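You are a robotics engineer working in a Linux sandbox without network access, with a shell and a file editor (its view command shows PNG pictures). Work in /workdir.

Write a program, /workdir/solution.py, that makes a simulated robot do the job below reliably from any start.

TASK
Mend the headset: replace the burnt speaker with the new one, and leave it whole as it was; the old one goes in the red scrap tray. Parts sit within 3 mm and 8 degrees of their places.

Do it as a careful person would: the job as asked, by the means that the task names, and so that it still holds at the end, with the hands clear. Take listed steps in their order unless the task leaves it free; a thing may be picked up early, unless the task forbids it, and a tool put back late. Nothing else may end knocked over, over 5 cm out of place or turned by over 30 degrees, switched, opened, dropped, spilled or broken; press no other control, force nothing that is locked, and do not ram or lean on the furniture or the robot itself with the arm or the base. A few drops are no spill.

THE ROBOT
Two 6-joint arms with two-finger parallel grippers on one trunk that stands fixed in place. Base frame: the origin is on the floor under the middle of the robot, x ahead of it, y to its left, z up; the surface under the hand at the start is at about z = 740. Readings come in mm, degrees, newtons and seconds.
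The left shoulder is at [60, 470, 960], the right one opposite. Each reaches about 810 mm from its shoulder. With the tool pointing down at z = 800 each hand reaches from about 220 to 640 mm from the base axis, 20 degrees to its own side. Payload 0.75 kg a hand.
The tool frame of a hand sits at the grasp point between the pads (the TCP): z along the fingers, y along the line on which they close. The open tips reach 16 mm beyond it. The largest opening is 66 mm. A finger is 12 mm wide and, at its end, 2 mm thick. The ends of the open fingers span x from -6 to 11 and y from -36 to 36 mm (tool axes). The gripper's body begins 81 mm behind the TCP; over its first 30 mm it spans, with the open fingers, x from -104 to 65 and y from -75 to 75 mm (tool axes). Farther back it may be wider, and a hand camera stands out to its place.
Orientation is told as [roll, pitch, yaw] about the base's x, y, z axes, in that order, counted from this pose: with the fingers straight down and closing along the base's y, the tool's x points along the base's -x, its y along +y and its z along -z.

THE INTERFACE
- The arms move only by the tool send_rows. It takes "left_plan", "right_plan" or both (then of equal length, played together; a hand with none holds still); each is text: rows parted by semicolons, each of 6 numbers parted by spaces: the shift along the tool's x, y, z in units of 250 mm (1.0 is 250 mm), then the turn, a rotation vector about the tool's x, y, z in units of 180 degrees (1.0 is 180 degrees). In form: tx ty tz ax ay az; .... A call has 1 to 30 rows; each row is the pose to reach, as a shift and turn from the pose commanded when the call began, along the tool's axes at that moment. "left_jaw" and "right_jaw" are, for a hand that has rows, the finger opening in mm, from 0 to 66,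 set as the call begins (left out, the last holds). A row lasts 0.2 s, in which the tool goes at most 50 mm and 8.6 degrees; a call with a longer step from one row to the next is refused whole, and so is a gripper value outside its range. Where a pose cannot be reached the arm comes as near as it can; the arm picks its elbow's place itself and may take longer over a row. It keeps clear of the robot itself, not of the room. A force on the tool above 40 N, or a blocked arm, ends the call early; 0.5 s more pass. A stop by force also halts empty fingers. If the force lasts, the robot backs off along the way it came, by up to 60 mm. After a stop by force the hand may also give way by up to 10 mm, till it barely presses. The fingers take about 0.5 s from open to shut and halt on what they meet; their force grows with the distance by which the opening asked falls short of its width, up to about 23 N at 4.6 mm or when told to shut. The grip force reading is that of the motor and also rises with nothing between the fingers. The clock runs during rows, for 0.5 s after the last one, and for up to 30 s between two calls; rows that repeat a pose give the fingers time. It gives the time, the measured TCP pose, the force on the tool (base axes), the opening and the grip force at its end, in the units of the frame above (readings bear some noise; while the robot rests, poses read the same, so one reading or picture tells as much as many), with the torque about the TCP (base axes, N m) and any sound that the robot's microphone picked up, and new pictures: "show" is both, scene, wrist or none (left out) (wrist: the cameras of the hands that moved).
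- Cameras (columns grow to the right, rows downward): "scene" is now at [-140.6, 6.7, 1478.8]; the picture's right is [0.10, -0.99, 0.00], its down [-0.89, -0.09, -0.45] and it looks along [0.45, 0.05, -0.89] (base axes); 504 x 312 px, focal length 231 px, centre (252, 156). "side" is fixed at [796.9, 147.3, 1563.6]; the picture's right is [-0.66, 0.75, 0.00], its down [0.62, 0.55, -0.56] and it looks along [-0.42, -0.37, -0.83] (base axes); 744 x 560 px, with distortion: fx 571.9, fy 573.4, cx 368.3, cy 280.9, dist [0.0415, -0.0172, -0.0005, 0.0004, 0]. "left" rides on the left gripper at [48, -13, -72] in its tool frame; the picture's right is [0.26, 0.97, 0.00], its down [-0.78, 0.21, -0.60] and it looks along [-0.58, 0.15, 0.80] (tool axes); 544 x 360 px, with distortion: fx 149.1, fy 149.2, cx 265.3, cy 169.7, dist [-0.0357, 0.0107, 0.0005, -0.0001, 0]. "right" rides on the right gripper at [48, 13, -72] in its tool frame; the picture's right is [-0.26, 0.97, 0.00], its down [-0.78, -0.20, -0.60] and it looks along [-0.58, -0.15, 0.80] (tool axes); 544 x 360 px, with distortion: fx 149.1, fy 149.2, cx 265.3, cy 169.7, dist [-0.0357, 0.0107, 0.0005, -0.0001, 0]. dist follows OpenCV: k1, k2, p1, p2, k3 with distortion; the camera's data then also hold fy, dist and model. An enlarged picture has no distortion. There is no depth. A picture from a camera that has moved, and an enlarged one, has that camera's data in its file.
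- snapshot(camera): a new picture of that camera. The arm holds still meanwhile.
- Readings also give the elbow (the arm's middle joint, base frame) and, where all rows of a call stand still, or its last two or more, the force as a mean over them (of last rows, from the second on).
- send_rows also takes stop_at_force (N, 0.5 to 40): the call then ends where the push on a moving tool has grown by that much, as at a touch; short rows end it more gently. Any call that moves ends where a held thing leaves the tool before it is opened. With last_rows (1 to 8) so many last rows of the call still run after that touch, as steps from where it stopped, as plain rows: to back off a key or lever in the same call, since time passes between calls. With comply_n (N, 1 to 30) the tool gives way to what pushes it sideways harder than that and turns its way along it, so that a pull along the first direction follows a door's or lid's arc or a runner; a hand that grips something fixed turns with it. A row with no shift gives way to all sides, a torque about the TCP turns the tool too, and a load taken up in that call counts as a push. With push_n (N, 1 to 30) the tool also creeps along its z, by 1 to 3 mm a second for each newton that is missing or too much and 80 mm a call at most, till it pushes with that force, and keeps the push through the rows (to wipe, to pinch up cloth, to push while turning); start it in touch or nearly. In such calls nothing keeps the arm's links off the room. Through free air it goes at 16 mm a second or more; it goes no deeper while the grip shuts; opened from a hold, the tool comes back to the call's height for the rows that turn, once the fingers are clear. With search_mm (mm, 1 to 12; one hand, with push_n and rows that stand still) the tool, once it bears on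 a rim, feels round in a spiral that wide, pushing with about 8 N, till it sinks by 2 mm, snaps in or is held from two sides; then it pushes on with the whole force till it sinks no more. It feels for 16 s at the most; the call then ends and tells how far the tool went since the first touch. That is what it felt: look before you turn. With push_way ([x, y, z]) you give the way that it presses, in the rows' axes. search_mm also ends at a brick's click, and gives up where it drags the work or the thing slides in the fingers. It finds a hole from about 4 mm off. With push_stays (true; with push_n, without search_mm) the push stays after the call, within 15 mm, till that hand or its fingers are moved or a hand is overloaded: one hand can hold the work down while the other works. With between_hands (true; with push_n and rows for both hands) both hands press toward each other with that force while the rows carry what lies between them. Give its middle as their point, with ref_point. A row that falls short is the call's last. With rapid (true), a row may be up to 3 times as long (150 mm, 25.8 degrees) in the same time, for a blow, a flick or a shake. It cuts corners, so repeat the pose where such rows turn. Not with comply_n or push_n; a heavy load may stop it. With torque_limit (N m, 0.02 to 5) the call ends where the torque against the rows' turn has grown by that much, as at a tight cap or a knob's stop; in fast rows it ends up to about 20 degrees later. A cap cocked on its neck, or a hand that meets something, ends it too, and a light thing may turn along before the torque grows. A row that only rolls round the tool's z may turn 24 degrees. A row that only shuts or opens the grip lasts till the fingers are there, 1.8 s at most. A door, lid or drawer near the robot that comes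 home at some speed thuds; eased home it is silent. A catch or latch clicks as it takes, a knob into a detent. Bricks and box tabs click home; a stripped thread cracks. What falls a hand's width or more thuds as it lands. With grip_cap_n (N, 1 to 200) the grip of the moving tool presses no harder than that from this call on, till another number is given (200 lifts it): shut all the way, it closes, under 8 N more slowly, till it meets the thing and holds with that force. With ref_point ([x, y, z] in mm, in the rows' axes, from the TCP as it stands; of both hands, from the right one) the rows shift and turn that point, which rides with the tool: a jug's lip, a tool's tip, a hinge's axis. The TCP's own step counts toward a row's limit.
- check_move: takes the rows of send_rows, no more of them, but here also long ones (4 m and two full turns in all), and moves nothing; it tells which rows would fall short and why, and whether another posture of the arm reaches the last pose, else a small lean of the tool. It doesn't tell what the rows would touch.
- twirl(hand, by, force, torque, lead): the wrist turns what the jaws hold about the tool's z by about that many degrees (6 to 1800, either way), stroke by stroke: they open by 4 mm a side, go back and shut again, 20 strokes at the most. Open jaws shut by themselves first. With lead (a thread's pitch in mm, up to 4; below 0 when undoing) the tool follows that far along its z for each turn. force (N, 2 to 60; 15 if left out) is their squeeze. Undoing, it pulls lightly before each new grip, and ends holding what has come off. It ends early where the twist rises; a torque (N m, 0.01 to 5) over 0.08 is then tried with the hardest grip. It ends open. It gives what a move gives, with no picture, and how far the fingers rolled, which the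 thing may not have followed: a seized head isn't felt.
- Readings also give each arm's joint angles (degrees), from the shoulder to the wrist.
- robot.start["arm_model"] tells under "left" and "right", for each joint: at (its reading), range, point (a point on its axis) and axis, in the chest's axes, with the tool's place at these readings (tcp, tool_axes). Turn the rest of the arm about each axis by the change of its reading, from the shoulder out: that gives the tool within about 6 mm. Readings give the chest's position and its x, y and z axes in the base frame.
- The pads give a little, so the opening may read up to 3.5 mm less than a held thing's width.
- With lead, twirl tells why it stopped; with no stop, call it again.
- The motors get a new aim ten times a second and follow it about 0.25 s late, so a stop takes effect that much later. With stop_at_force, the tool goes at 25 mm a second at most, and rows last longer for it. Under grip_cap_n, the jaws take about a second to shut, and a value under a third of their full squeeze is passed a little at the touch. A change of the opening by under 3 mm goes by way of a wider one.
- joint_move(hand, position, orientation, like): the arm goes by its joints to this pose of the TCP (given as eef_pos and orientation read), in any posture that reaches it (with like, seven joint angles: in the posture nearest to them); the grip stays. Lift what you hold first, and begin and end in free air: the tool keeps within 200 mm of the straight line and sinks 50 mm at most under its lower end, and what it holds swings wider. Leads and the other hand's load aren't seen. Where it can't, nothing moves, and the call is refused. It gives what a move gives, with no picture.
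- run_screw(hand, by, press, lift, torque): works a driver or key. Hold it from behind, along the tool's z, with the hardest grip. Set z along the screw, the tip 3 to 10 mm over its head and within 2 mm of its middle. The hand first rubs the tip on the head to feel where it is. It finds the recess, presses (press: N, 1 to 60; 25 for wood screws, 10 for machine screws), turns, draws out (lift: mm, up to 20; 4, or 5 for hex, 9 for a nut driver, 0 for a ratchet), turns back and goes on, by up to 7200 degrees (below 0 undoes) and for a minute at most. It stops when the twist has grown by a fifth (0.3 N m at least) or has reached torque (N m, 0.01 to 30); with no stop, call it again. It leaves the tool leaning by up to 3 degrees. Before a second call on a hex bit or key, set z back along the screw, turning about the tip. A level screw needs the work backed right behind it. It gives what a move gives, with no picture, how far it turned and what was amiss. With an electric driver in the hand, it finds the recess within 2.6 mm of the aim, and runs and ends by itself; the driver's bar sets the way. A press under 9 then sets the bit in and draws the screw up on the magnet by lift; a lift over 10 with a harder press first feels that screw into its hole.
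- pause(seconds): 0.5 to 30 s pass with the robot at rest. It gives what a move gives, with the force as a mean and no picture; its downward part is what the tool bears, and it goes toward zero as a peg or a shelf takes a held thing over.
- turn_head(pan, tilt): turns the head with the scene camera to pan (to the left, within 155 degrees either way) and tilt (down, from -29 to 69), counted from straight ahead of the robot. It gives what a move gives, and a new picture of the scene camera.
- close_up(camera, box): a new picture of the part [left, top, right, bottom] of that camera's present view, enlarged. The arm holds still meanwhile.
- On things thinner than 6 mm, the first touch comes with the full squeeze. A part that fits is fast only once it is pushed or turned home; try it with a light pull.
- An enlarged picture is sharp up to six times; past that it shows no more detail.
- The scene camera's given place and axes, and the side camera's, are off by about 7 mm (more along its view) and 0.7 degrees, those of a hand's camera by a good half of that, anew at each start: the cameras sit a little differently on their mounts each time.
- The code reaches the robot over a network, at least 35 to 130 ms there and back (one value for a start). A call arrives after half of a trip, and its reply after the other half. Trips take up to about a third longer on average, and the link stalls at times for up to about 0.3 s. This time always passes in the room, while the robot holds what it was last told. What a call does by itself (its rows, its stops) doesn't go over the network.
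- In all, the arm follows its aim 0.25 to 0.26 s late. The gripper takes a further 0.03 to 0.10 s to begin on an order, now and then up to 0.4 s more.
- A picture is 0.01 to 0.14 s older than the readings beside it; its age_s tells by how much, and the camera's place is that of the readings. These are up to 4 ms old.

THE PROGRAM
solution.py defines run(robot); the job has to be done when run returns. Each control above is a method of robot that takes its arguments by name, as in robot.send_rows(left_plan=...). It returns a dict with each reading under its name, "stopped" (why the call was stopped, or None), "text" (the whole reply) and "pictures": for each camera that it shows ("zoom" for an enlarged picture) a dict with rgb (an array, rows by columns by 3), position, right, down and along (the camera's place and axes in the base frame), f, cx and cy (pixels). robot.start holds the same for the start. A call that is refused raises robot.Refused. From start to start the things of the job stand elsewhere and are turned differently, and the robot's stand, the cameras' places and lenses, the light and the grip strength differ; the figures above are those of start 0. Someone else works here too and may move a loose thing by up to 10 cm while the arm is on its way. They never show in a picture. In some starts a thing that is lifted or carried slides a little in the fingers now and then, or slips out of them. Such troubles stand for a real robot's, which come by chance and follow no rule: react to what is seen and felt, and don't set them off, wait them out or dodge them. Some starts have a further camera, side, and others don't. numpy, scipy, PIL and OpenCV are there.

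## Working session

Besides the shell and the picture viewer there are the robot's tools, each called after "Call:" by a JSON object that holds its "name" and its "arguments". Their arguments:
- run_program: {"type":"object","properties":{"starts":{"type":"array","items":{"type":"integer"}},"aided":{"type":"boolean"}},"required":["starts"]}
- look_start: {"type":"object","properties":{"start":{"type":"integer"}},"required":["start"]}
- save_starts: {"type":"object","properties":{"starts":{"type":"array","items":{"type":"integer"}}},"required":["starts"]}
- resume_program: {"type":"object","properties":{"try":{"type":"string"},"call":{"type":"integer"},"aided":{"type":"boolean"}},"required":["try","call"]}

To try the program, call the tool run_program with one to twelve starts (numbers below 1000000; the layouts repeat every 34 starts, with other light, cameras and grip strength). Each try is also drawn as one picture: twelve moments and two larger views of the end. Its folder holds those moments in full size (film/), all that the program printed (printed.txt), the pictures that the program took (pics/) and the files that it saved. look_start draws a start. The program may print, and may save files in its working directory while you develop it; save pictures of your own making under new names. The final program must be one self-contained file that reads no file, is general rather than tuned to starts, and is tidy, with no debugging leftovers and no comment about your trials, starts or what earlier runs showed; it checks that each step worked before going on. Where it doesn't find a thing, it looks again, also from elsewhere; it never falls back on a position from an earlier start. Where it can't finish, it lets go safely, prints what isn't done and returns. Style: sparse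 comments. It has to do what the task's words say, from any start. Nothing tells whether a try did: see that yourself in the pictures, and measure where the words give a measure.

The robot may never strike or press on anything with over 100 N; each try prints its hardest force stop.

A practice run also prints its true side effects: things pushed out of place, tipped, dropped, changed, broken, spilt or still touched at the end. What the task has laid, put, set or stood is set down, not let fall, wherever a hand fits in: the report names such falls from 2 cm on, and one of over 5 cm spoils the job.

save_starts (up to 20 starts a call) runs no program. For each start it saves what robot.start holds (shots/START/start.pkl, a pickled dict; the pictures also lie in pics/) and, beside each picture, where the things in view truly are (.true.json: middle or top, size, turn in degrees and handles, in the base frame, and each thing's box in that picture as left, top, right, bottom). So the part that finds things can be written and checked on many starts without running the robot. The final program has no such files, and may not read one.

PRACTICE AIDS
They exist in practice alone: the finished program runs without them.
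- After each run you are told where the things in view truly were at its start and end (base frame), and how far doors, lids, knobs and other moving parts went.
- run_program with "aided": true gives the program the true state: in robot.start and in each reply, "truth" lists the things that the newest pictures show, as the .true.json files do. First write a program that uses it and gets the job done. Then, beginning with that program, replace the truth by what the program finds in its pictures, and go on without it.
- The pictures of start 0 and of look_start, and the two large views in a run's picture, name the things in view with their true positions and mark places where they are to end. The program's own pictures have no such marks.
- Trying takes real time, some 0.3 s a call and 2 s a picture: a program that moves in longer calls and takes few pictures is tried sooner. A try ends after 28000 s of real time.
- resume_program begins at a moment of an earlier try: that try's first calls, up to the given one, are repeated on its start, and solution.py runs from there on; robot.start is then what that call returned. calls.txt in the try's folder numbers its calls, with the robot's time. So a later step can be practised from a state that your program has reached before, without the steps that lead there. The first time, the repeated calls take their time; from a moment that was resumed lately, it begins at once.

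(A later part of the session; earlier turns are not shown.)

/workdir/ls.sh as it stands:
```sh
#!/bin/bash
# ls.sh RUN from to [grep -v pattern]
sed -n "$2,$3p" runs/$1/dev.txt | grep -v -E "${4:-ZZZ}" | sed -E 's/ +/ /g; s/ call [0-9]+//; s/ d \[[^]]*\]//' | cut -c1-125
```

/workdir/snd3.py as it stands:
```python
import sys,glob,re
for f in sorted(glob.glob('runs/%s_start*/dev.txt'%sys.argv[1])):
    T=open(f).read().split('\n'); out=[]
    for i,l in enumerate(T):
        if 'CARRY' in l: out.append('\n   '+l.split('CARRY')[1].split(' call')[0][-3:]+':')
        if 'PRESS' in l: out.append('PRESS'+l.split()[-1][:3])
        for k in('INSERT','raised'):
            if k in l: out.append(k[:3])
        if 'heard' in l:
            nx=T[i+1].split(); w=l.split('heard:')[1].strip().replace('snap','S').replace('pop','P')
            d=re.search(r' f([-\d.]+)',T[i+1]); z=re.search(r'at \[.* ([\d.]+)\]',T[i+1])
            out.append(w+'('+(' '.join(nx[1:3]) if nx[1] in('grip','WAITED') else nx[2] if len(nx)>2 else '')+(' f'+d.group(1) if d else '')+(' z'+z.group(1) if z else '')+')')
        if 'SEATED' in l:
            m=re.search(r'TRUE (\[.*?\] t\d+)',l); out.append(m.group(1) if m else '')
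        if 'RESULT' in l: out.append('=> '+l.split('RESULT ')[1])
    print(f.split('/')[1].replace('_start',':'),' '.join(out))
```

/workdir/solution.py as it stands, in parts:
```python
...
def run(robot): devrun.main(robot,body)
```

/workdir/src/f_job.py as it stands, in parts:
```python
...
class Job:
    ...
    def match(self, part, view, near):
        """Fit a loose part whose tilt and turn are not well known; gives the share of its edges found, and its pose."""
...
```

Call:
{"name": "run_program", "arguments": {"starts": [238,240,243,246,249,250,254,255,261,264,269,270], "aided": true}}

```text
start 238: the program ran to its end; ended at 1144 s after 1273 calls; force stops 0; side effects: none; picture: runs/055_start238/film.png
truly, at the start (base frame, mm): new speaker middle [298.0, -28.0, 753.0], turned -30.0 degrees; red dust screen middle [423.0, -80.0, 777.0], turned -90.0 degrees; black ear pad middle [423.0, -80.0, 780.0], turned -90.0 degrees; scrap top [477.0, -321.0, 755.0], turned -6.0 degrees; red scrap tray middle [477.0, -321.0, 760.0], turned -6.0 degrees; blue project board middle [452.0, -98.0, 765.0], turned -90.0 degrees; black headset middle [482.0, -149.0, 772.0], turned -90.0 degrees; green t-shirt middle [619.0, -572.0, 773.0]; yellow basket middle [632.0, -566.0, 770.0], turned -90.0 degrees; headset leaflet middle [744.0, -74.0, 873.0], turned -85.0 degrees
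truly, at the end (base frame, mm): new speaker middle [425.0, -78.0, 771.0], turned -36.0 degrees; blue speaker plate middle [425.0, -78.0, 776.0], turned -92.0 degrees; white pin middle [449.0, -55.0, 772.0], turned -83.0 degrees; white pin middle [402.0, -54.0, 772.0], turned -83.0 degrees; white pin middle [401.0, -100.0, 772.0], turned -74.0 degrees; red dust screen middle [426.0, -78.0, 779.0], turned -91.0 degrees; black ear pad middle [425.0, -78.0, 783.0], turned -91.0 degrees; burnt speaker middle [477.0, -323.0, 762.0], turned -90.0 degrees; scrap top [477.0, -321.0, 755.0], turned -6.0 degrees; red scrap tray middle [477.0, -321.0, 760.0], turned -6.0 degrees; black headset middle [482.0, -149.0, 774.0], turned -92.0 degrees; blue t-shirt middle [619.0, 364.0, 773.0]; cream basket middle [632.0, 370.0, 770.0], turned -90.0 degrees; green t-shirt middle [619.0, -572.0, 773.0]; yellow basket middle [632.0, -566.0, 770.0], turned -90.0 degrees; blue project board middle [452.0, -98.0, 765.0], turned -90.0 degrees

start 240: the program ran to its end; ended at 978 s after 1151 calls; force stops 0; side effects: none; picture: runs/055_start240/film.png
truly, at the start (base frame, mm): new speaker middle [324.0, -85.0, 758.0], turned -99.0 degrees; red dust screen middle [423.0, 20.0, 777.0], turned -90.0 degrees; black ear pad middle [423.0, 20.0, 780.0], turned -90.0 degrees; scrap top [312.0, -232.0, 755.0], turned -158.0 degrees; blue project board middle [452.0, 2.0, 765.0], turned -90.0 degrees; red scrap tray middle [312.0, -232.0, 760.0], turned -158.0 degrees; black headset middle [482.0, -49.0, 772.0], turned -90.0 degrees
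truly, at the end (base frame, mm): new speaker middle [424.0, 21.0, 770.0], turned -100.0 degrees; blue speaker plate middle [424.0, 21.0, 775.0], turned -91.0 degrees; white pin middle [447.0, -2.0, 771.0], turned -80.0 degrees; white pin middle [448.0, 44.0, 772.0], turned -91.0 degrees; red dust screen middle [424.0, 21.0, 779.0], turned -91.0 degrees; black ear pad middle [424.0, 21.0, 782.0], turned -99.0 degrees; burnt speaker middle [315.0, -227.0, 762.0], turned -61.0 degrees; scrap top [312.0, -232.0, 755.0], turned -158.0 degrees; red scrap tray middle [312.0, -232.0, 760.0], turned -158.0 degrees; green t-shirt middle [619.0, -472.0, 773.0]; blue t-shirt middle [619.0, 464.0, 773.0]; yellow basket middle [632.0, -466.0, 770.0], turned -90.0 degrees; cream basket middle [632.0, 470.0, 770.0], turned -90.0 degrees; black headset middle [482.0, -49.0, 774.0], turned -91.0 degrees

start 243: the program ran to its end; ended at 1323 s after 1432 calls; force stops 0; side effects: none; picture: runs/055_start243/film.png
truly, at the start (base frame, mm): new speaker middle [393.0, -310.0, 749.0], turned 56.0 degrees; red dust screen middle [423.0, 20.0, 777.0], turned -90.0 degrees; black ear pad middle [423.0, 20.0, 780.0], turned -90.0 degrees; scrap top [487.0, -238.0, 755.0], turned -90.0 degrees; red scrap tray middle [487.0, -238.0, 760.0], turned -90.0 degrees; blue project board middle [452.0, 2.0, 765.0], turned -90.0 degrees; black headset middle [482.0, -49.0, 772.0], turned -90.0 degrees; green t-shirt middle [619.0, -472.0, 773.0]; yellow basket middle [632.0, -466.0, 770.0], turned -90.0 degrees; headset leaflet middle [734.0, -16.0, 873.0], turned -92.0 degrees
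truly, at the end (base frame, mm): new speaker middle [424.0, 21.0, 770.0], turned 41.0 degrees; blue speaker plate middle [424.0, 21.0, 775.0], turned -91.0 degrees; white pin middle [447.0, -3.0, 771.0], turned -77.0 degrees; white pin middle [448.0, 44.0, 772.0], turned -89.0 degrees; red dust screen middle [424.0, 21.0, 779.0], turned -95.0 degrees; black ear pad middle [424.0, 21.0, 782.0], turned -95.0 degrees; burnt speaker middle [486.0, -240.0, 762.0], turned -94.0 degrees; scrap top [487.0, -238.0, 755.0], turned -90.0 degrees; red scrap tray middle [487.0, -238.0, 760.0], turned -90.0 degrees; green t-shirt middle [619.0, -472.0, 773.0]; blue t-shirt middle [619.0, 464.0, 773.0]; yellow basket middle [632.0, -466.0, 770.0], turned -90.0 degrees; cream basket middle [632.0, 470.0, 770.0], turned -90.0 degrees; black headset middle [482.0, -49.0, 774.0], turned -91.0 degrees

start 246: the program ran to its end; ended at 1119 s after 1287 calls; force stops 0; side effects: none; picture: runs/055_start246/film.png
truly, at the start (base frame, mm): new speaker middle [289.0, -124.0, 758.0], turned 32.0 degrees; red dust screen middle [373.0, -30.0, 777.0], turned -90.0 degrees; black ear pad middle [373.0, -30.0, 780.0], turned -90.0 degrees; scrap top [437.0, -288.0, 755.0], turned -90.0 degrees; red scrap tray middle [437.0, -288.0, 760.0], turned -90.0 degrees; blue project board middle [402.0, -48.0, 765.0], turned -90.0 degrees; green t-shirt middle [569.0, -522.0, 773.0]; black headset middle [432.0, -99.0, 772.0], turned -90.0 degrees; yellow basket middle [582.0, -516.0, 770.0], turned -90.0 degrees; headset leaflet middle [683.0, 35.0, 873.0], turned -94.0 degrees
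truly, at the end (base frame, mm): new speaker middle [374.0, -29.0, 770.0], turned 30.0 degrees; blue speaker plate middle [374.0, -28.0, 775.0], turned -91.0 degrees; white pin middle [398.0, -6.0, 772.0], turned -85.0 degrees; white pin middle [351.0, -5.0, 772.0], turned -82.0 degrees; red dust screen middle [374.0, -28.0, 779.0], turned -92.0 degrees; black ear pad middle [374.0, -29.0, 782.0], turned -89.0 degrees; burnt speaker middle [441.0, -288.0, 762.0], turned -92.0 degrees; scrap top [438.0, -288.0, 755.0], turned -90.0 degrees; red scrap tray middle [438.0, -288.0, 760.0], turned -90.0 degrees; blue t-shirt middle [569.0, 414.0, 773.0]; green t-shirt middle [569.0, -522.0, 773.0]; cream basket middle [582.0, 420.0, 770.0], turned -90.0 degrees; yellow basket middle [582.0, -516.0, 770.0], turned -90.0 degrees; black headset middle [432.0, -99.0, 774.0], turned -91.0 degrees; blue project board middle [402.0, -48.0, 765.0], turned -90.0 degrees

start 249: the program ran to its end; ended at 1109 s after 1291 calls; force stops 0; side effects: none; picture: runs/055_start249/film.png
truly, at the start (base frame, mm): new speaker middle [321.0, -246.0, 758.0], turned -162.0 degrees; red dust screen middle [423.0, -30.0, 777.0], turned -90.0 degrees; black ear pad middle [423.0, -30.0, 780.0], turned -90.0 degrees; scrap top [389.0, -359.0, 753.0], turned -14.0 degrees; red scrap tray middle [389.0, -360.0, 758.0], turned -14.0 degrees; black headset middle [482.0, -99.0, 772.0], turned -90.0 degrees; blue project board middle [452.0, -48.0, 765.0], turned -90.0 degrees; green t-shirt middle [619.0, -522.0, 773.0]
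truly, at the end (base frame, mm): new speaker middle [425.0, -29.0, 770.0], turned -163.0 degrees; blue speaker plate middle [425.0, -28.0, 775.0], turned -91.0 degrees; white pin middle [447.0, -52.0, 771.0], turned -82.0 degrees; white pin middle [448.0, -6.0, 772.0], turned -47.0 degrees; white pin middle [402.0, -5.0, 771.0], turned -85.0 degrees; white pin middle [401.0, -51.0, 772.0], turned -107.0 degrees; red dust screen middle [425.0, -28.0, 779.0], turned -93.0 degrees; black ear pad middle [425.0, -28.0, 782.0], turned -89.0 degrees; burnt speaker middle [398.0, -359.0, 760.0], turned -94.0 degrees; scrap top [390.0, -363.0, 753.0], turned -13.0 degrees; red scrap tray middle [390.0, -364.0, 757.0], turned -13.0 degrees; blue t-shirt middle [619.0, 414.0, 773.0]; green t-shirt middle [619.0, -522.0, 773.0]; cream basket middle [632.0, 420.0, 770.0], turned -90.0 degrees; black headset middle [482.0, -99.0, 774.0], turned -91.0 degrees; yellow basket middle [632.0, -516.0, 770.0], turned -90.0 degrees

start 250: the program ran to its end; ended at 1266 s after 1413 calls; force stops 0; side effects: none; picture: runs/055_start250/film.png
truly, at the start (base frame, mm): new speaker middle [281.0, -114.0, 747.0], turned 9.0 degrees; red dust screen middle [423.0, 20.0, 777.0], turned -90.0 degrees; black ear pad middle [423.0, 20.0, 780.0], turned -90.0 degrees; scrap top [465.0, -235.0, 755.0], turned 160.0 degrees; blue project board middle [452.0, 2.0, 765.0], turned -90.0 degrees; black headset middle [482.0, -49.0, 772.0], turned -90.0 degrees; red scrap tray middle [465.0, -235.0, 760.0], turned 160.0 degrees
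truly, at the end (base frame, mm): new speaker middle [424.0, 21.0, 770.0], turned -62.0 degrees; blue speaker plate middle [424.0, 21.0, 775.0], turned -91.0 degrees; white pin middle [447.0, -3.0, 771.0], turned -85.0 degrees; white pin middle [400.0, -2.0, 770.0], turned -80.0 degrees; red dust screen middle [424.0, 21.0, 779.0], turned -90.0 degrees; black ear pad middle [424.0, 21.0, 782.0], turned -94.0 degrees; burnt speaker middle [464.0, -235.0, 762.0], turned -101.0 degrees; scrap top [465.0, -235.0, 755.0], turned 160.0 degrees; red scrap tray middle [465.0, -235.0, 760.0], turned 160.0 degrees; blue t-shirt middle [619.0, 464.0, 773.0]; green t-shirt middle [619.0, -472.0, 773.0]; cream basket middle [632.0, 470.0, 770.0], turned -90.0 degrees; yellow basket middle [632.0, -466.0, 770.0], turned -90.0 degrees; black headset middle [482.0, -49.0, 774.0], turned -91.0 degrees

start 254: the program ran to its end; ended at 1254 s after 1333 calls; force stops 0; side effects: none; picture: runs/055_start254/film.png
truly, at the start (base frame, mm): new speaker middle [339.0, -308.0, 752.0], turned -15.0 degrees; red dust screen middle [423.0, 20.0, 777.0], turned -90.0 degrees; black ear pad middle [423.0, 20.0, 780.0], turned -90.0 degrees; scrap top [469.0, -246.0, 755.0], turned 99.0 degrees; red scrap tray middle [469.0, -246.0, 760.0], turned 99.0 degrees; black headset middle [482.0, -49.0, 772.0], turned -90.0 degrees; blue project board middle [452.0, 2.0, 765.0], turned -90.0 degrees
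truly, at the end (base frame, mm): new speaker middle [424.0, 21.0, 770.0], turned -40.0 degrees; blue speaker plate middle [424.0, 21.0, 775.0], turned -91.0 degrees; white pin middle [447.0, -3.0, 771.0], turned -79.0 degrees; white pin middle [400.0, -2.0, 770.0], turned -10.0 degrees; red dust screen middle [424.0, 21.0, 778.0], turned -89.0 degrees; black ear pad middle [424.0, 21.0, 782.0], turned -101.0 degrees; burnt speaker middle [473.0, -241.0, 762.0], turned -97.0 degrees; scrap top [469.0, -246.0, 755.0], turned 99.0 degrees; red scrap tray middle [469.0, -246.0, 760.0], turned 99.0 degrees; blue t-shirt middle [619.0, 464.0, 773.0]; green t-shirt middle [620.0, -472.0, 773.0]; cream basket middle [632.0, 470.0, 770.0], turned -90.0 degrees; yellow basket middle [632.0, -466.0, 770.0], turned -90.0 degrees; black headset middle [482.0, -49.0, 774.0], turned -91.0 degrees

start 255: the program ran to its end; ended at 1117 s after 1272 calls; force stops 0; side effects: none; picture: runs/055_start255/film.png
truly, at the start (base frame, mm): new speaker middle [307.0, -344.0, 758.0], turned -40.0 degrees; red dust screen middle [373.0, -30.0, 777.0], turned -90.0 degrees; black ear pad middle [373.0, -30.0, 780.0], turned -90.0 degrees; scrap top [437.0, -288.0, 755.0], turned -90.0 degrees; blue project board middle [402.0, -48.0, 765.0], turned -90.0 degrees; red scrap tray middle [437.0, -288.0, 760.0], turned -90.0 degrees; black headset middle [432.0, -99.0, 772.0], turned -90.0 degrees; green t-shirt middle [569.0, -522.0, 773.0]; yellow basket middle [582.0, -516.0, 770.0], turned -90.0 degrees
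truly, at the end (base frame, mm): new speaker middle [375.0, -28.0, 770.0], turned -40.0 degrees; blue speaker plate middle [375.0, -28.0, 775.0], turned -92.0 degrees; white pin middle [399.0, -5.0, 772.0], turned -90.0 degrees; white pin middle [352.0, -4.0, 772.0], turned -84.0 degrees; red dust screen middle [375.0, -28.0, 779.0], turned -93.0 degrees; black ear pad middle [375.0, -28.0, 782.0], turned -88.0 degrees; burnt speaker middle [437.0, -291.0, 762.0], turned -90.0 degrees; scrap top [437.0, -288.0, 755.0], turned -90.0 degrees; red scrap tray middle [437.0, -288.0, 760.0], turned -90.0 degrees; blue t-shirt middle [569.0, 414.0, 773.0]; green t-shirt middle [569.0, -522.0, 773.0]; cream basket middle [582.0, 420.0, 770.0], turned -90.0 degrees; yellow basket middle [582.0, -516.0, 770.0], turned -90.0 degrees; black headset middle [432.0, -99.0, 774.0], turned -92.0 degrees; blue project board middle [402.0, -48.0, 765.0], turned -90.0 degrees

start 261: the program ran to its end; ended at 994 s after 1204 calls; force stops 0; side effects: none; picture: runs/055_start261/film.png
truly, at the start (base frame, mm): new speaker middle [300.0, 47.0, 754.0], turned -161.0 degrees; red dust screen middle [423.0, 20.0, 777.0], turned -90.0 degrees; black ear pad middle [423.0, 20.0, 780.0], turned -90.0 degrees; scrap top [414.0, -285.0, 755.0], turned -127.0 degrees; black headset middle [482.0, -49.0, 772.0], turned -90.0 degrees; red scrap tray middle [414.0, -285.0, 760.0], turned -127.0 degrees; blue project board middle [452.0, 2.0, 765.0], turned -90.0 degrees; green t-shirt middle [620.0, -472.0, 773.0]; headset leaflet middle [790.0, -20.0, 873.0], turned -77.0 degrees
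truly, at the end (base frame, mm): new speaker middle [424.0, 22.0, 770.0], turned -83.0 degrees; blue speaker plate middle [424.0, 21.0, 775.0], turned -91.0 degrees; white pin middle [447.0, -2.0, 771.0], turned -81.0 degrees; white pin middle [400.0, -1.0, 771.0], turned -103.0 degrees; red dust screen middle [424.0, 21.0, 779.0], turned -91.0 degrees; black ear pad middle [424.0, 21.0, 782.0], turned -100.0 degrees; burnt speaker middle [418.0, -283.0, 762.0], turned -89.0 degrees; scrap top [414.0, -285.0, 755.0], turned -127.0 degrees; red scrap tray middle [414.0, -285.0, 760.0], turned -127.0 degrees; blue t-shirt middle [619.0, 464.0, 773.0]; green t-shirt middle [620.0, -472.0, 773.0]; cream basket middle [632.0, 470.0, 770.0], turned -90.0 degrees; yellow basket middle [632.0, -466.0, 770.0], turned -90.0 degrees; black headset middle [482.0, -49.0, 774.0], turned -91.0 degrees

start 264: the program ran to its end; ended at 1064 s after 1301 calls; force stops 0; side effects: none; picture: runs/055_start264/film.png
truly, at the start (base frame, mm): new speaker middle [299.0, -30.0, 754.0], turned -157.0 degrees; red dust screen middle [423.0, 20.0, 777.0], turned -90.0 degrees; black ear pad middle [423.0, 20.0, 780.0], turned -90.0 degrees; scrap top [435.0, -248.0, 755.0], turned -175.0 degrees; black headset middle [482.0, -49.0, 772.0], turned -90.0 degrees; red scrap tray middle [435.0, -248.0, 760.0], turned -175.0 degrees; blue project board middle [452.0, 2.0, 765.0], turned -90.0 degrees
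truly, at the end (base frame, mm): new speaker middle [424.0, 21.0, 770.0], turned -95.0 degrees; blue speaker plate middle [425.0, 21.0, 775.0], turned -92.0 degrees; white pin middle [447.0, -2.0, 772.0], turned -90.0 degrees; white pin middle [448.0, 44.0, 772.0], turned -90.0 degrees; red dust screen middle [425.0, 21.0, 779.0], turned -89.0 degrees; black ear pad middle [424.0, 21.0, 782.0], turned -95.0 degrees; burnt speaker middle [435.0, -246.0, 762.0], turned -83.0 degrees; scrap top [435.0, -248.0, 755.0], turned -175.0 degrees; red scrap tray middle [435.0, -248.0, 760.0], turned -175.0 degrees; blue t-shirt middle [619.0, 464.0, 773.0]; green t-shirt middle [619.0, -472.0, 773.0]; cream basket middle [632.0, 470.0, 770.0], turned -90.0 degrees; yellow basket middle [632.0, -466.0, 770.0], turned -90.0 degrees; black headset middle [482.0, -49.0, 774.0], turned -91.0 degrees

start 269: the program ran to its end; ended at 1060 s after 1232 calls; force stops 0; side effects: none; picture: runs/055_start269/film.png
truly, at the start (base frame, mm): new speaker middle [308.0, -225.0, 758.0], turned 162.0 degrees; red dust screen middle [423.0, 20.0, 777.0], turned -90.0 degrees; black ear pad middle [423.0, 20.0, 780.0], turned -90.0 degrees; scrap top [371.0, -321.0, 752.0], turned 68.0 degrees; blue project board middle [452.0, 2.0, 765.0], turned -90.0 degrees; black headset middle [482.0, -49.0, 772.0], turned -90.0 degrees; red scrap tray middle [371.0, -322.0, 757.0], turned 68.0 degrees
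truly, at the end (base frame, mm): new speaker middle [424.0, 22.0, 770.0], turned -136.0 degrees; blue speaker plate middle [425.0, 21.0, 775.0], turned -91.0 degrees; white pin middle [447.0, -2.0, 772.0], turned -75.0 degrees; white pin middle [449.0, 44.0, 772.0], turned -94.0 degrees; white pin middle [401.0, -1.0, 772.0], turned -13.0 degrees; red dust screen middle [425.0, 21.0, 779.0], turned -91.0 degrees; black ear pad middle [425.0, 22.0, 782.0], turned -98.0 degrees; burnt speaker middle [384.0, -322.0, 759.0], turned -67.0 degrees; scrap top [372.0, -324.0, 751.0], turned 69.0 degrees; red scrap tray middle [372.0, -325.0, 756.0], turned 69.0 degrees; blue t-shirt middle [619.0, 464.0, 773.0]; green t-shirt middle [619.0, -472.0, 773.0]; cream basket middle [632.0, 470.0, 770.0], turned -90.0 degrees; yellow basket middle [632.0, -466.0, 770.0], turned -90.0 degrees; black headset middle [482.0, -49.0, 774.0], turned -91.0 degrees

start 270: the program ran to its end; ended at 1108 s after 1179 calls; force stops 0; side effects: none; picture: runs/055_start270/film.png
truly, at the start (base frame, mm): new speaker middle [297.0, -135.0, 753.0], turned 58.0 degrees; red dust screen middle [423.0, 20.0, 777.0], turned -90.0 degrees; black ear pad middle [423.0, 20.0, 780.0], turned -90.0 degrees; scrap top [487.0, -238.0, 755.0], turned -90.0 degrees; red scrap tray middle [487.0, -238.0, 760.0], turned -90.0 degrees; black headset middle [482.0, -49.0, 772.0], turned -90.0 degrees; blue project board middle [452.0, 2.0, 765.0], turned -90.0 degrees
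truly, at the end (base frame, mm): new speaker middle [424.0, 22.0, 770.0], turned -48.0 degrees; blue speaker plate middle [424.0, 21.0, 775.0], turned -91.0 degrees; white pin middle [447.0, -2.0, 772.0], turned -79.0 degrees; white pin middle [448.0, 44.0, 772.0], turned -89.0 degrees; red dust screen middle [424.0, 21.0, 779.0], turned -89.0 degrees; black ear pad middle [424.0, 21.0, 782.0], turned -93.0 degrees; burnt speaker middle [486.0, -238.0, 762.0], turned -90.0 degrees; scrap top [487.0, -238.0, 755.0], turned -90.0 degrees; red scrap tray middle [487.0, -238.0, 760.0], turned -90.0 degrees; green t-shirt middle [619.0, -472.0, 773.0]; blue t-shirt middle [619.0, 464.0, 773.0]; yellow basket middle [632.0, -466.0, 770.0], turned -90.0 degrees; cream basket middle [632.0, 470.0, 770.0], turned -90.0 degrees; black headset middle [482.0, -49.0, 774.0], turned -91.0 degrees
```

```bash
cd /workdir && cat src/*.py > solution.py; python3 - <<'E'
import subprocess,re
o=subprocess.run('python3 snd3.py 055',shell=True,capture_output=True,text=True).stdout
for blk in o.split('055:')[1:]:
    L=blk.split('\n'); k=[i for i,l in enumerate(L) if 'pad: INS' in l][0]
    print(L[0],' |'.join(re.sub(r'\s+',' ',l).replace('(go ','(').replace('glide ','').replace('PRESS','PR') for l in L[k:]))
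E
python3 ev.py 055 | cut -c1-400
```

```text
238   pad: INS S(z786.8) [2 2 782] t0 => snap  | pad: P(f-2.1)  | een: P(f-7.7)  | een: INS S(f1.0) [2 2 779] t0  | pad: INS S(z786.4) [2 2 783] t0 => snap |
240   pad: INS S(z786.2) [1 1 782] t1 => snap  | pad: P(f-2.5)  | een: P(f-6.6)  | een: INS S(f1.0) [1 2 779] t0  | pad: INS S(z784.3) [1 1 782] t0 => snap |
243   pad: INS PRpad S(f1.0) [1 1 782] t0 => snap  | pad: P(f-7.7)  | een: P(f-2.5)  | een: INS S(z776.9) [2 2 780] t0  | pad: INS S(z785.4) P(WAITED gripped) [2 1 783] t0 => pop PRscr PRpad S(f7.5) [1 1 782] t1 |
246   pad: INS S(z784.5) [1 2 782] t0 => snap  | pad: P(f-1.0)  | een: P(f-1.0)  | een: INS PRscr S(z785.5) [1 1 779] t1  | pad: INS S(z784.3) [1 1 782] t1 => snap |
249   pad: INS PRpad S(f2.7) [1 1 782] t1 => snap  | pad: P(f-10.5)  | een: P(f-2.7)  | een: INS PRscr S(z785.7) [2 1 779] t0  | pad: INS PRpad S(f1.0) [2 2 782] t0 => snap |
250   pad: INS S(z784.7) P(grip 29) [1 1 782] t0 => pop PRscr PRpad S(z798.0) [1 1 782] t1  | pad: P(f-2.6)  | een: P(f-5.0) PR['p PR['p PR['p PR['p  | een: INS S(z775.7) [1 1 779] t1  | pad: INS S(z787.3) [1 1 782] t1 => snap |
254   pad: INS S(z785.8) P(grip 29) [1 1 782] t0 => pop PRscr PRpad S(f1.0) [1 1 782] t1  | pad: P(f-6.4)  | een: P(f-4.0) PR['p PR['p PR['p PR['p  | een: INS S(z776.5) [1 1 778] t1  | pad: INS S(z784.4) [1 1 782] t1 => snap |
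255   pad: INS PRpad S(f6.4) [1 1 782] t0 => snap  | pad: P(f-1.0)  | een: P(f-9.2)  | een: INS S(f1.0) [2 2 780] t1  | pad: INS S(z785.0) [2 2 782] t0 => snap |
261   pad: INS S(z785.7) [1 1 782] t1 => snap  | pad: rai P(f-2.7)  | een: P(f-5.4)  | een: INS S(z778.4) [1 2 779] t1  | pad: INS S(z786.1) [1 1 782] t1 => snap |
264   pad: INS S(z785.8) [1 2 782] t0 => snap  | pad: P(f-6.8)  | een: P(f-2.2) rai  | een: INS S(z778.8) [2 2 780] t1  | pad: INS PRpad S(f2.2) [1 1 782] t0 => snap |
269   pad: INS S(z784.9) [1 1 782] t1 => snap  | pad: P(f-7.1)  | een: P(f-6.9)  | een: INS S(f1.0) [2 2 779] t0  | pad: INS S(z785.7) [2 2 782] t0 => snap |
270   pad: INS S(z786.0) [1 1 782] t1 => snap  | pad: P(f-1.0)  | een: P(f-4.3)  | een: INS S(f1.0) [1 1 779] t0  | pad: INS S(z785.6) [1 1 782] t0 => snap |
## start238 pin@232*(nogive:288 Lost:290) pin@400*(Lost:437) pin@540*(nogive:615 Lost:617 eased:720) plate@1084(again:1150) pin@1490*(nogive:1563 Lost:1565)
## start240 pin@936*(nogive:1045 press:1049) pin@1179*(nogive:1273 press:1277)
## start243 pad@11*(nogive:56 Lost:58) pin@510*(Lost:557 nogive:606 Lost:608 nogive:659 Lost:661 locate:699) plate@1184(again:1260) pin@1307*(nogive:1396 press:1400) pad@1862*(press:1960) pad@2161***(press:2228 nogive:2259 press:2263)
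## start246 pad@30*(nogive:66 Lost:68) pin@553*(nogive:602 Lost:604) screen@1573(nogive:1638 press:1642 nogive:1669) screen@1859*(nogive:1920 press:1924)
## start249 pin@529*(nogive:578 Lost:580 nogive:655 Lost:657) pad@1623*(press:1684) screen@1824*(nogive:1923 press:1927) pad@1953*(press:2014)
## start250 pin@427*(nogive:473 Lost:475 nogive:524 Lost:526) gasket@871(unseated:940) pin@1177*(nogive:1290 again:1298) pad@1643***(press:1709 nogive:1738 press:1742) screen@1813*(press:1878 nogive:1910 press:1925 nogive:1952 press:1967 nogive:1994 press:2009 nogive:2036)
## start254 pin@478*(nogive:536 Lost:538) pad@1543***(press:1620 nogive:1649 press:1653) screen@1733*(press:1796 press:1831 nogive:1859 press:1874 nogive:1906 press:1921 nogive:1948)
## start255 pin@320*(nogive:369 Lost:371) pin@461*(nogive:520 Lost:522 nogive:572 Lost:574) new@819(Lost:831 locate:834) pin@1087*(nogive:1210 press:1214) pin@1239*(nogive:1346 press:1350) pad@1623*(press:1681)
## start261 pin@458*(nogive:506 Lost:508) plate@960(again:1022 again:1050) pin@1095*(nogive:1196 press:1200) pad@1652*(nogive:1687 Lost:1689)
## start264 pin@367*(nogive:440 Lost:442) pin@566*(nogive:613 Lost:615) new@865(unseated:958) pin@1161*(nogive:1275 press:1279) screen@1802*(SLIP:1844 Lost:1852 locate:1856) pad@1974*(press:2045)
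## start269 burnt@661(locate:732) gasket@865(Lost:878 locate:881) pin@1080*(nogive:1179 press:1183) pin@1317*(nogive:1425 press:1429)
## start270 pin@463*(nogive:510 Lost:512) gasket@862(again:930) plate@976(again:1054 again:1099)
```

```bash
cd /workdir && ./ls.sh 055_start246 1608 1680 "zoom|fit " | cut -c1-110 | awk 'NR<26 || NR>40'; python3 - <<'E'
import subprocess,re,collections
c=collections.Counter()
for run in '046 050 051 052 054 055'.split():
    o=subprocess.run('python3 snd3.py '+run,shell=True,capture_output=True,text=True).stdout
    for l in o.split('\n'):
        m=re.match(r'\s+(pin|een|pad): INS(.*)',l)
        if m:
            s=' '.join(x[:2] if x.startswith('PRESS') else x[0] for x in re.findall(r'PRESS\w+|[SP]\(|INS|rai',m.group(2)))
            c[m.group(1),s]+=1
for k in sorted(c): print(k,c[k])
E
```

```text
 870.1 r go [-1.1 2.8 798.0] miss [-0.8 0.5 -0.7] 
 870.1 held [-0.0 -0.0 -3.6] up 2 [-1.8 3.2 800.7] t[1.0 -0.0] y-1.3 TRUE [-1 5 800] t1 y-92.0
 871.3 r glide [1.4 -2.1 -5.2] miss [-0.3 -0.5 0.5] at [-0.6 0.8 792.5] 
 872.1 r glide [1.0 -0.7 -5.5] miss [0.7 0.0 -0.1] at [1.1 0.1 786.9] 
 872.1 held [0.0 -0.1 -3.8] up 3 [1.0 0.3 790.7] t[0.6 0.4] y-1.6 TRUE [2 2 790] t1 y-92.0
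 873.2 r glide [0.0 0.0 -2.7] miss [-0.1 -0.2 0.0] at [1.1 0.3 784.2] 
 874.0 r glide [0.0 0.0 -2.7] miss [0.4 -0.2 -0.5] at [1.5 0.1 781.0] 
 874.8 r glide [0.0 0.0 -2.5] miss [-0.1 -0.1 1.6] at [1.4 0.0 780.1] 
 875.6 r glide [0.0 0.0 -2.0] miss [-0.3 -0.1 -0.6] at [1.1 -0.1 777.5] 
 876.4 r glide [0.0 0.0 -1.4] miss [0.3 -0.1 0.6] at [1.3 -0.2 776.7] 
 876.4 lowered, short 0.6
 876.4 held [0.3 -0.0 -4.5] up 3 [1.2 0.1 781.0] t[-0.0 0.6] y-1.5 TRUE [2 2 779] t1 y-92.0
 876.4 work -1 12
 877.6 r go [1.2 0.5 774.8] miss [0.1 -0.7 1.2] f1.0 F[-4 -5 8]
 878.4 r go [1.2 0.5 774.1] miss [0.2 -0.6 1.8] f2.2 F[-4 -5 9]
 879.1 r go [1.2 0.5 774.1] miss [0.3 -0.6 1.5] f4.0 F[-1 -3 14]
 879.9 r go [1.2 0.5 773.8] miss [0.3 -0.5 1.8] f5.5 F[-4 -5 13]
 880.7 r go [1.2 0.5 773.8] miss [0.3 -0.6 1.8] f7.3 F[-4 -5 15]
 881.5 r go [1.2 0.5 773.8] miss [0.3 -0.6 1.7] f9.1 F[-2 -3 18]
 882.2 r go [1.2 0.5 773.7] miss [0.2 -0.5 1.3] f10.8 F[-3 -4 18]
 883.1 r go [1.2 0.5 775.1] miss [0.0 -0.3 -0.3] f0.0 
 883.1 work -> False
 884.6 grip 63 -> 62.9
 886.2 r go [1.2 0.3 780.1] miss [1.0 0.7 1.2] 
 887.0 r go [1.2 0.3 794.4] miss [-0.2 0.1 -1.2] 
 898.0 r go [2.4 4.6 783.0] miss [1.1 -0.1 1.9] f6.1 F[1 1 12]
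 898.7 r go [2.4 4.6 783.1] miss [1.1 -0.0 1.7] f8.0 F[0 1 13]
 899.5 r go [2.4 4.6 783.0] miss [1.1 -0.1 1.7] f9.7 F[0 0 15]
 900.3 r go [2.4 4.6 782.9] miss [1.2 -0.1 1.8] f11.4 F[0 -2 17]
 901.1 r go [2.4 4.6 782.9] miss [1.2 -0.3 1.8] f13.2 F[1 1 20]
 901.9 r go [2.4 4.6 782.9] miss [1.2 -0.3 1.9] f15.0 F[1 -0 22]
 902.6 r go [2.4 4.6 783.0] miss [1.2 -0.3 1.7] f16.9 F[0 -0 25]
 903.4 r go [2.4 4.6 782.9] miss [1.2 -0.3 1.8] f18.6 F[-1 -2 24]
 904.2 r go [2.4 4.6 782.9] miss [1.2 -0.4 1.9] f20.4 F[0 -0 24]
 905.0 r go [2.4 4.6 783.0] miss [0.8 -0.7 1.7] f22.3 F[0 0 26]
 905.8 r go [2.4 4.6 782.9] miss [0.7 -0.8 1.9] f24.0 F[-0 -1 27]
 906.6 r go [2.4 4.6 784.8] miss [0.5 -0.3 -0.1] f0.0 
 906.6 work -> False
 908.2 r go [2.9 4.3 790.7] miss [-0.1 -0.1 -0.8] 
 909.0 r go [2.9 4.3 802.7] miss [0.1 -0.2 -1.1] 
 910.6 grip 66 -> 66.1
 910.6 SEATED True [0.3 0.0 780.9] t[-0.9 -0.3] y-1.4 TRUE [2 2 779] t1 y-92.0 cup [0.3 -0.1 770.9] t[-0.9 -0.
 910.6 === CARRY ear pad
 910.6 PICK ['ear pad']
 910.6 plan right cost 0.8 yaw 30 lean -1 off [18.0 -31.2 2.2] goal [0.2 0.1 783.9]
('een', 'PR') 3
('een', 'PR S') 2
('een', 'S') 68
('pad', 'PR') 1
('pad', 'PR S') 10
('pad', 'PR S P') 3
('pad', 'S') 39
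('pad', 'S P') 16
('pad', 'S P PR PR S') 3
('pad', 'r r I S') 1
('pad', 'r r r r I S P') 1
('pin', '') 1
('pin', 'S') 197
('pin', 'r I I r r r') 1
('pin', 'r I S') 1
```

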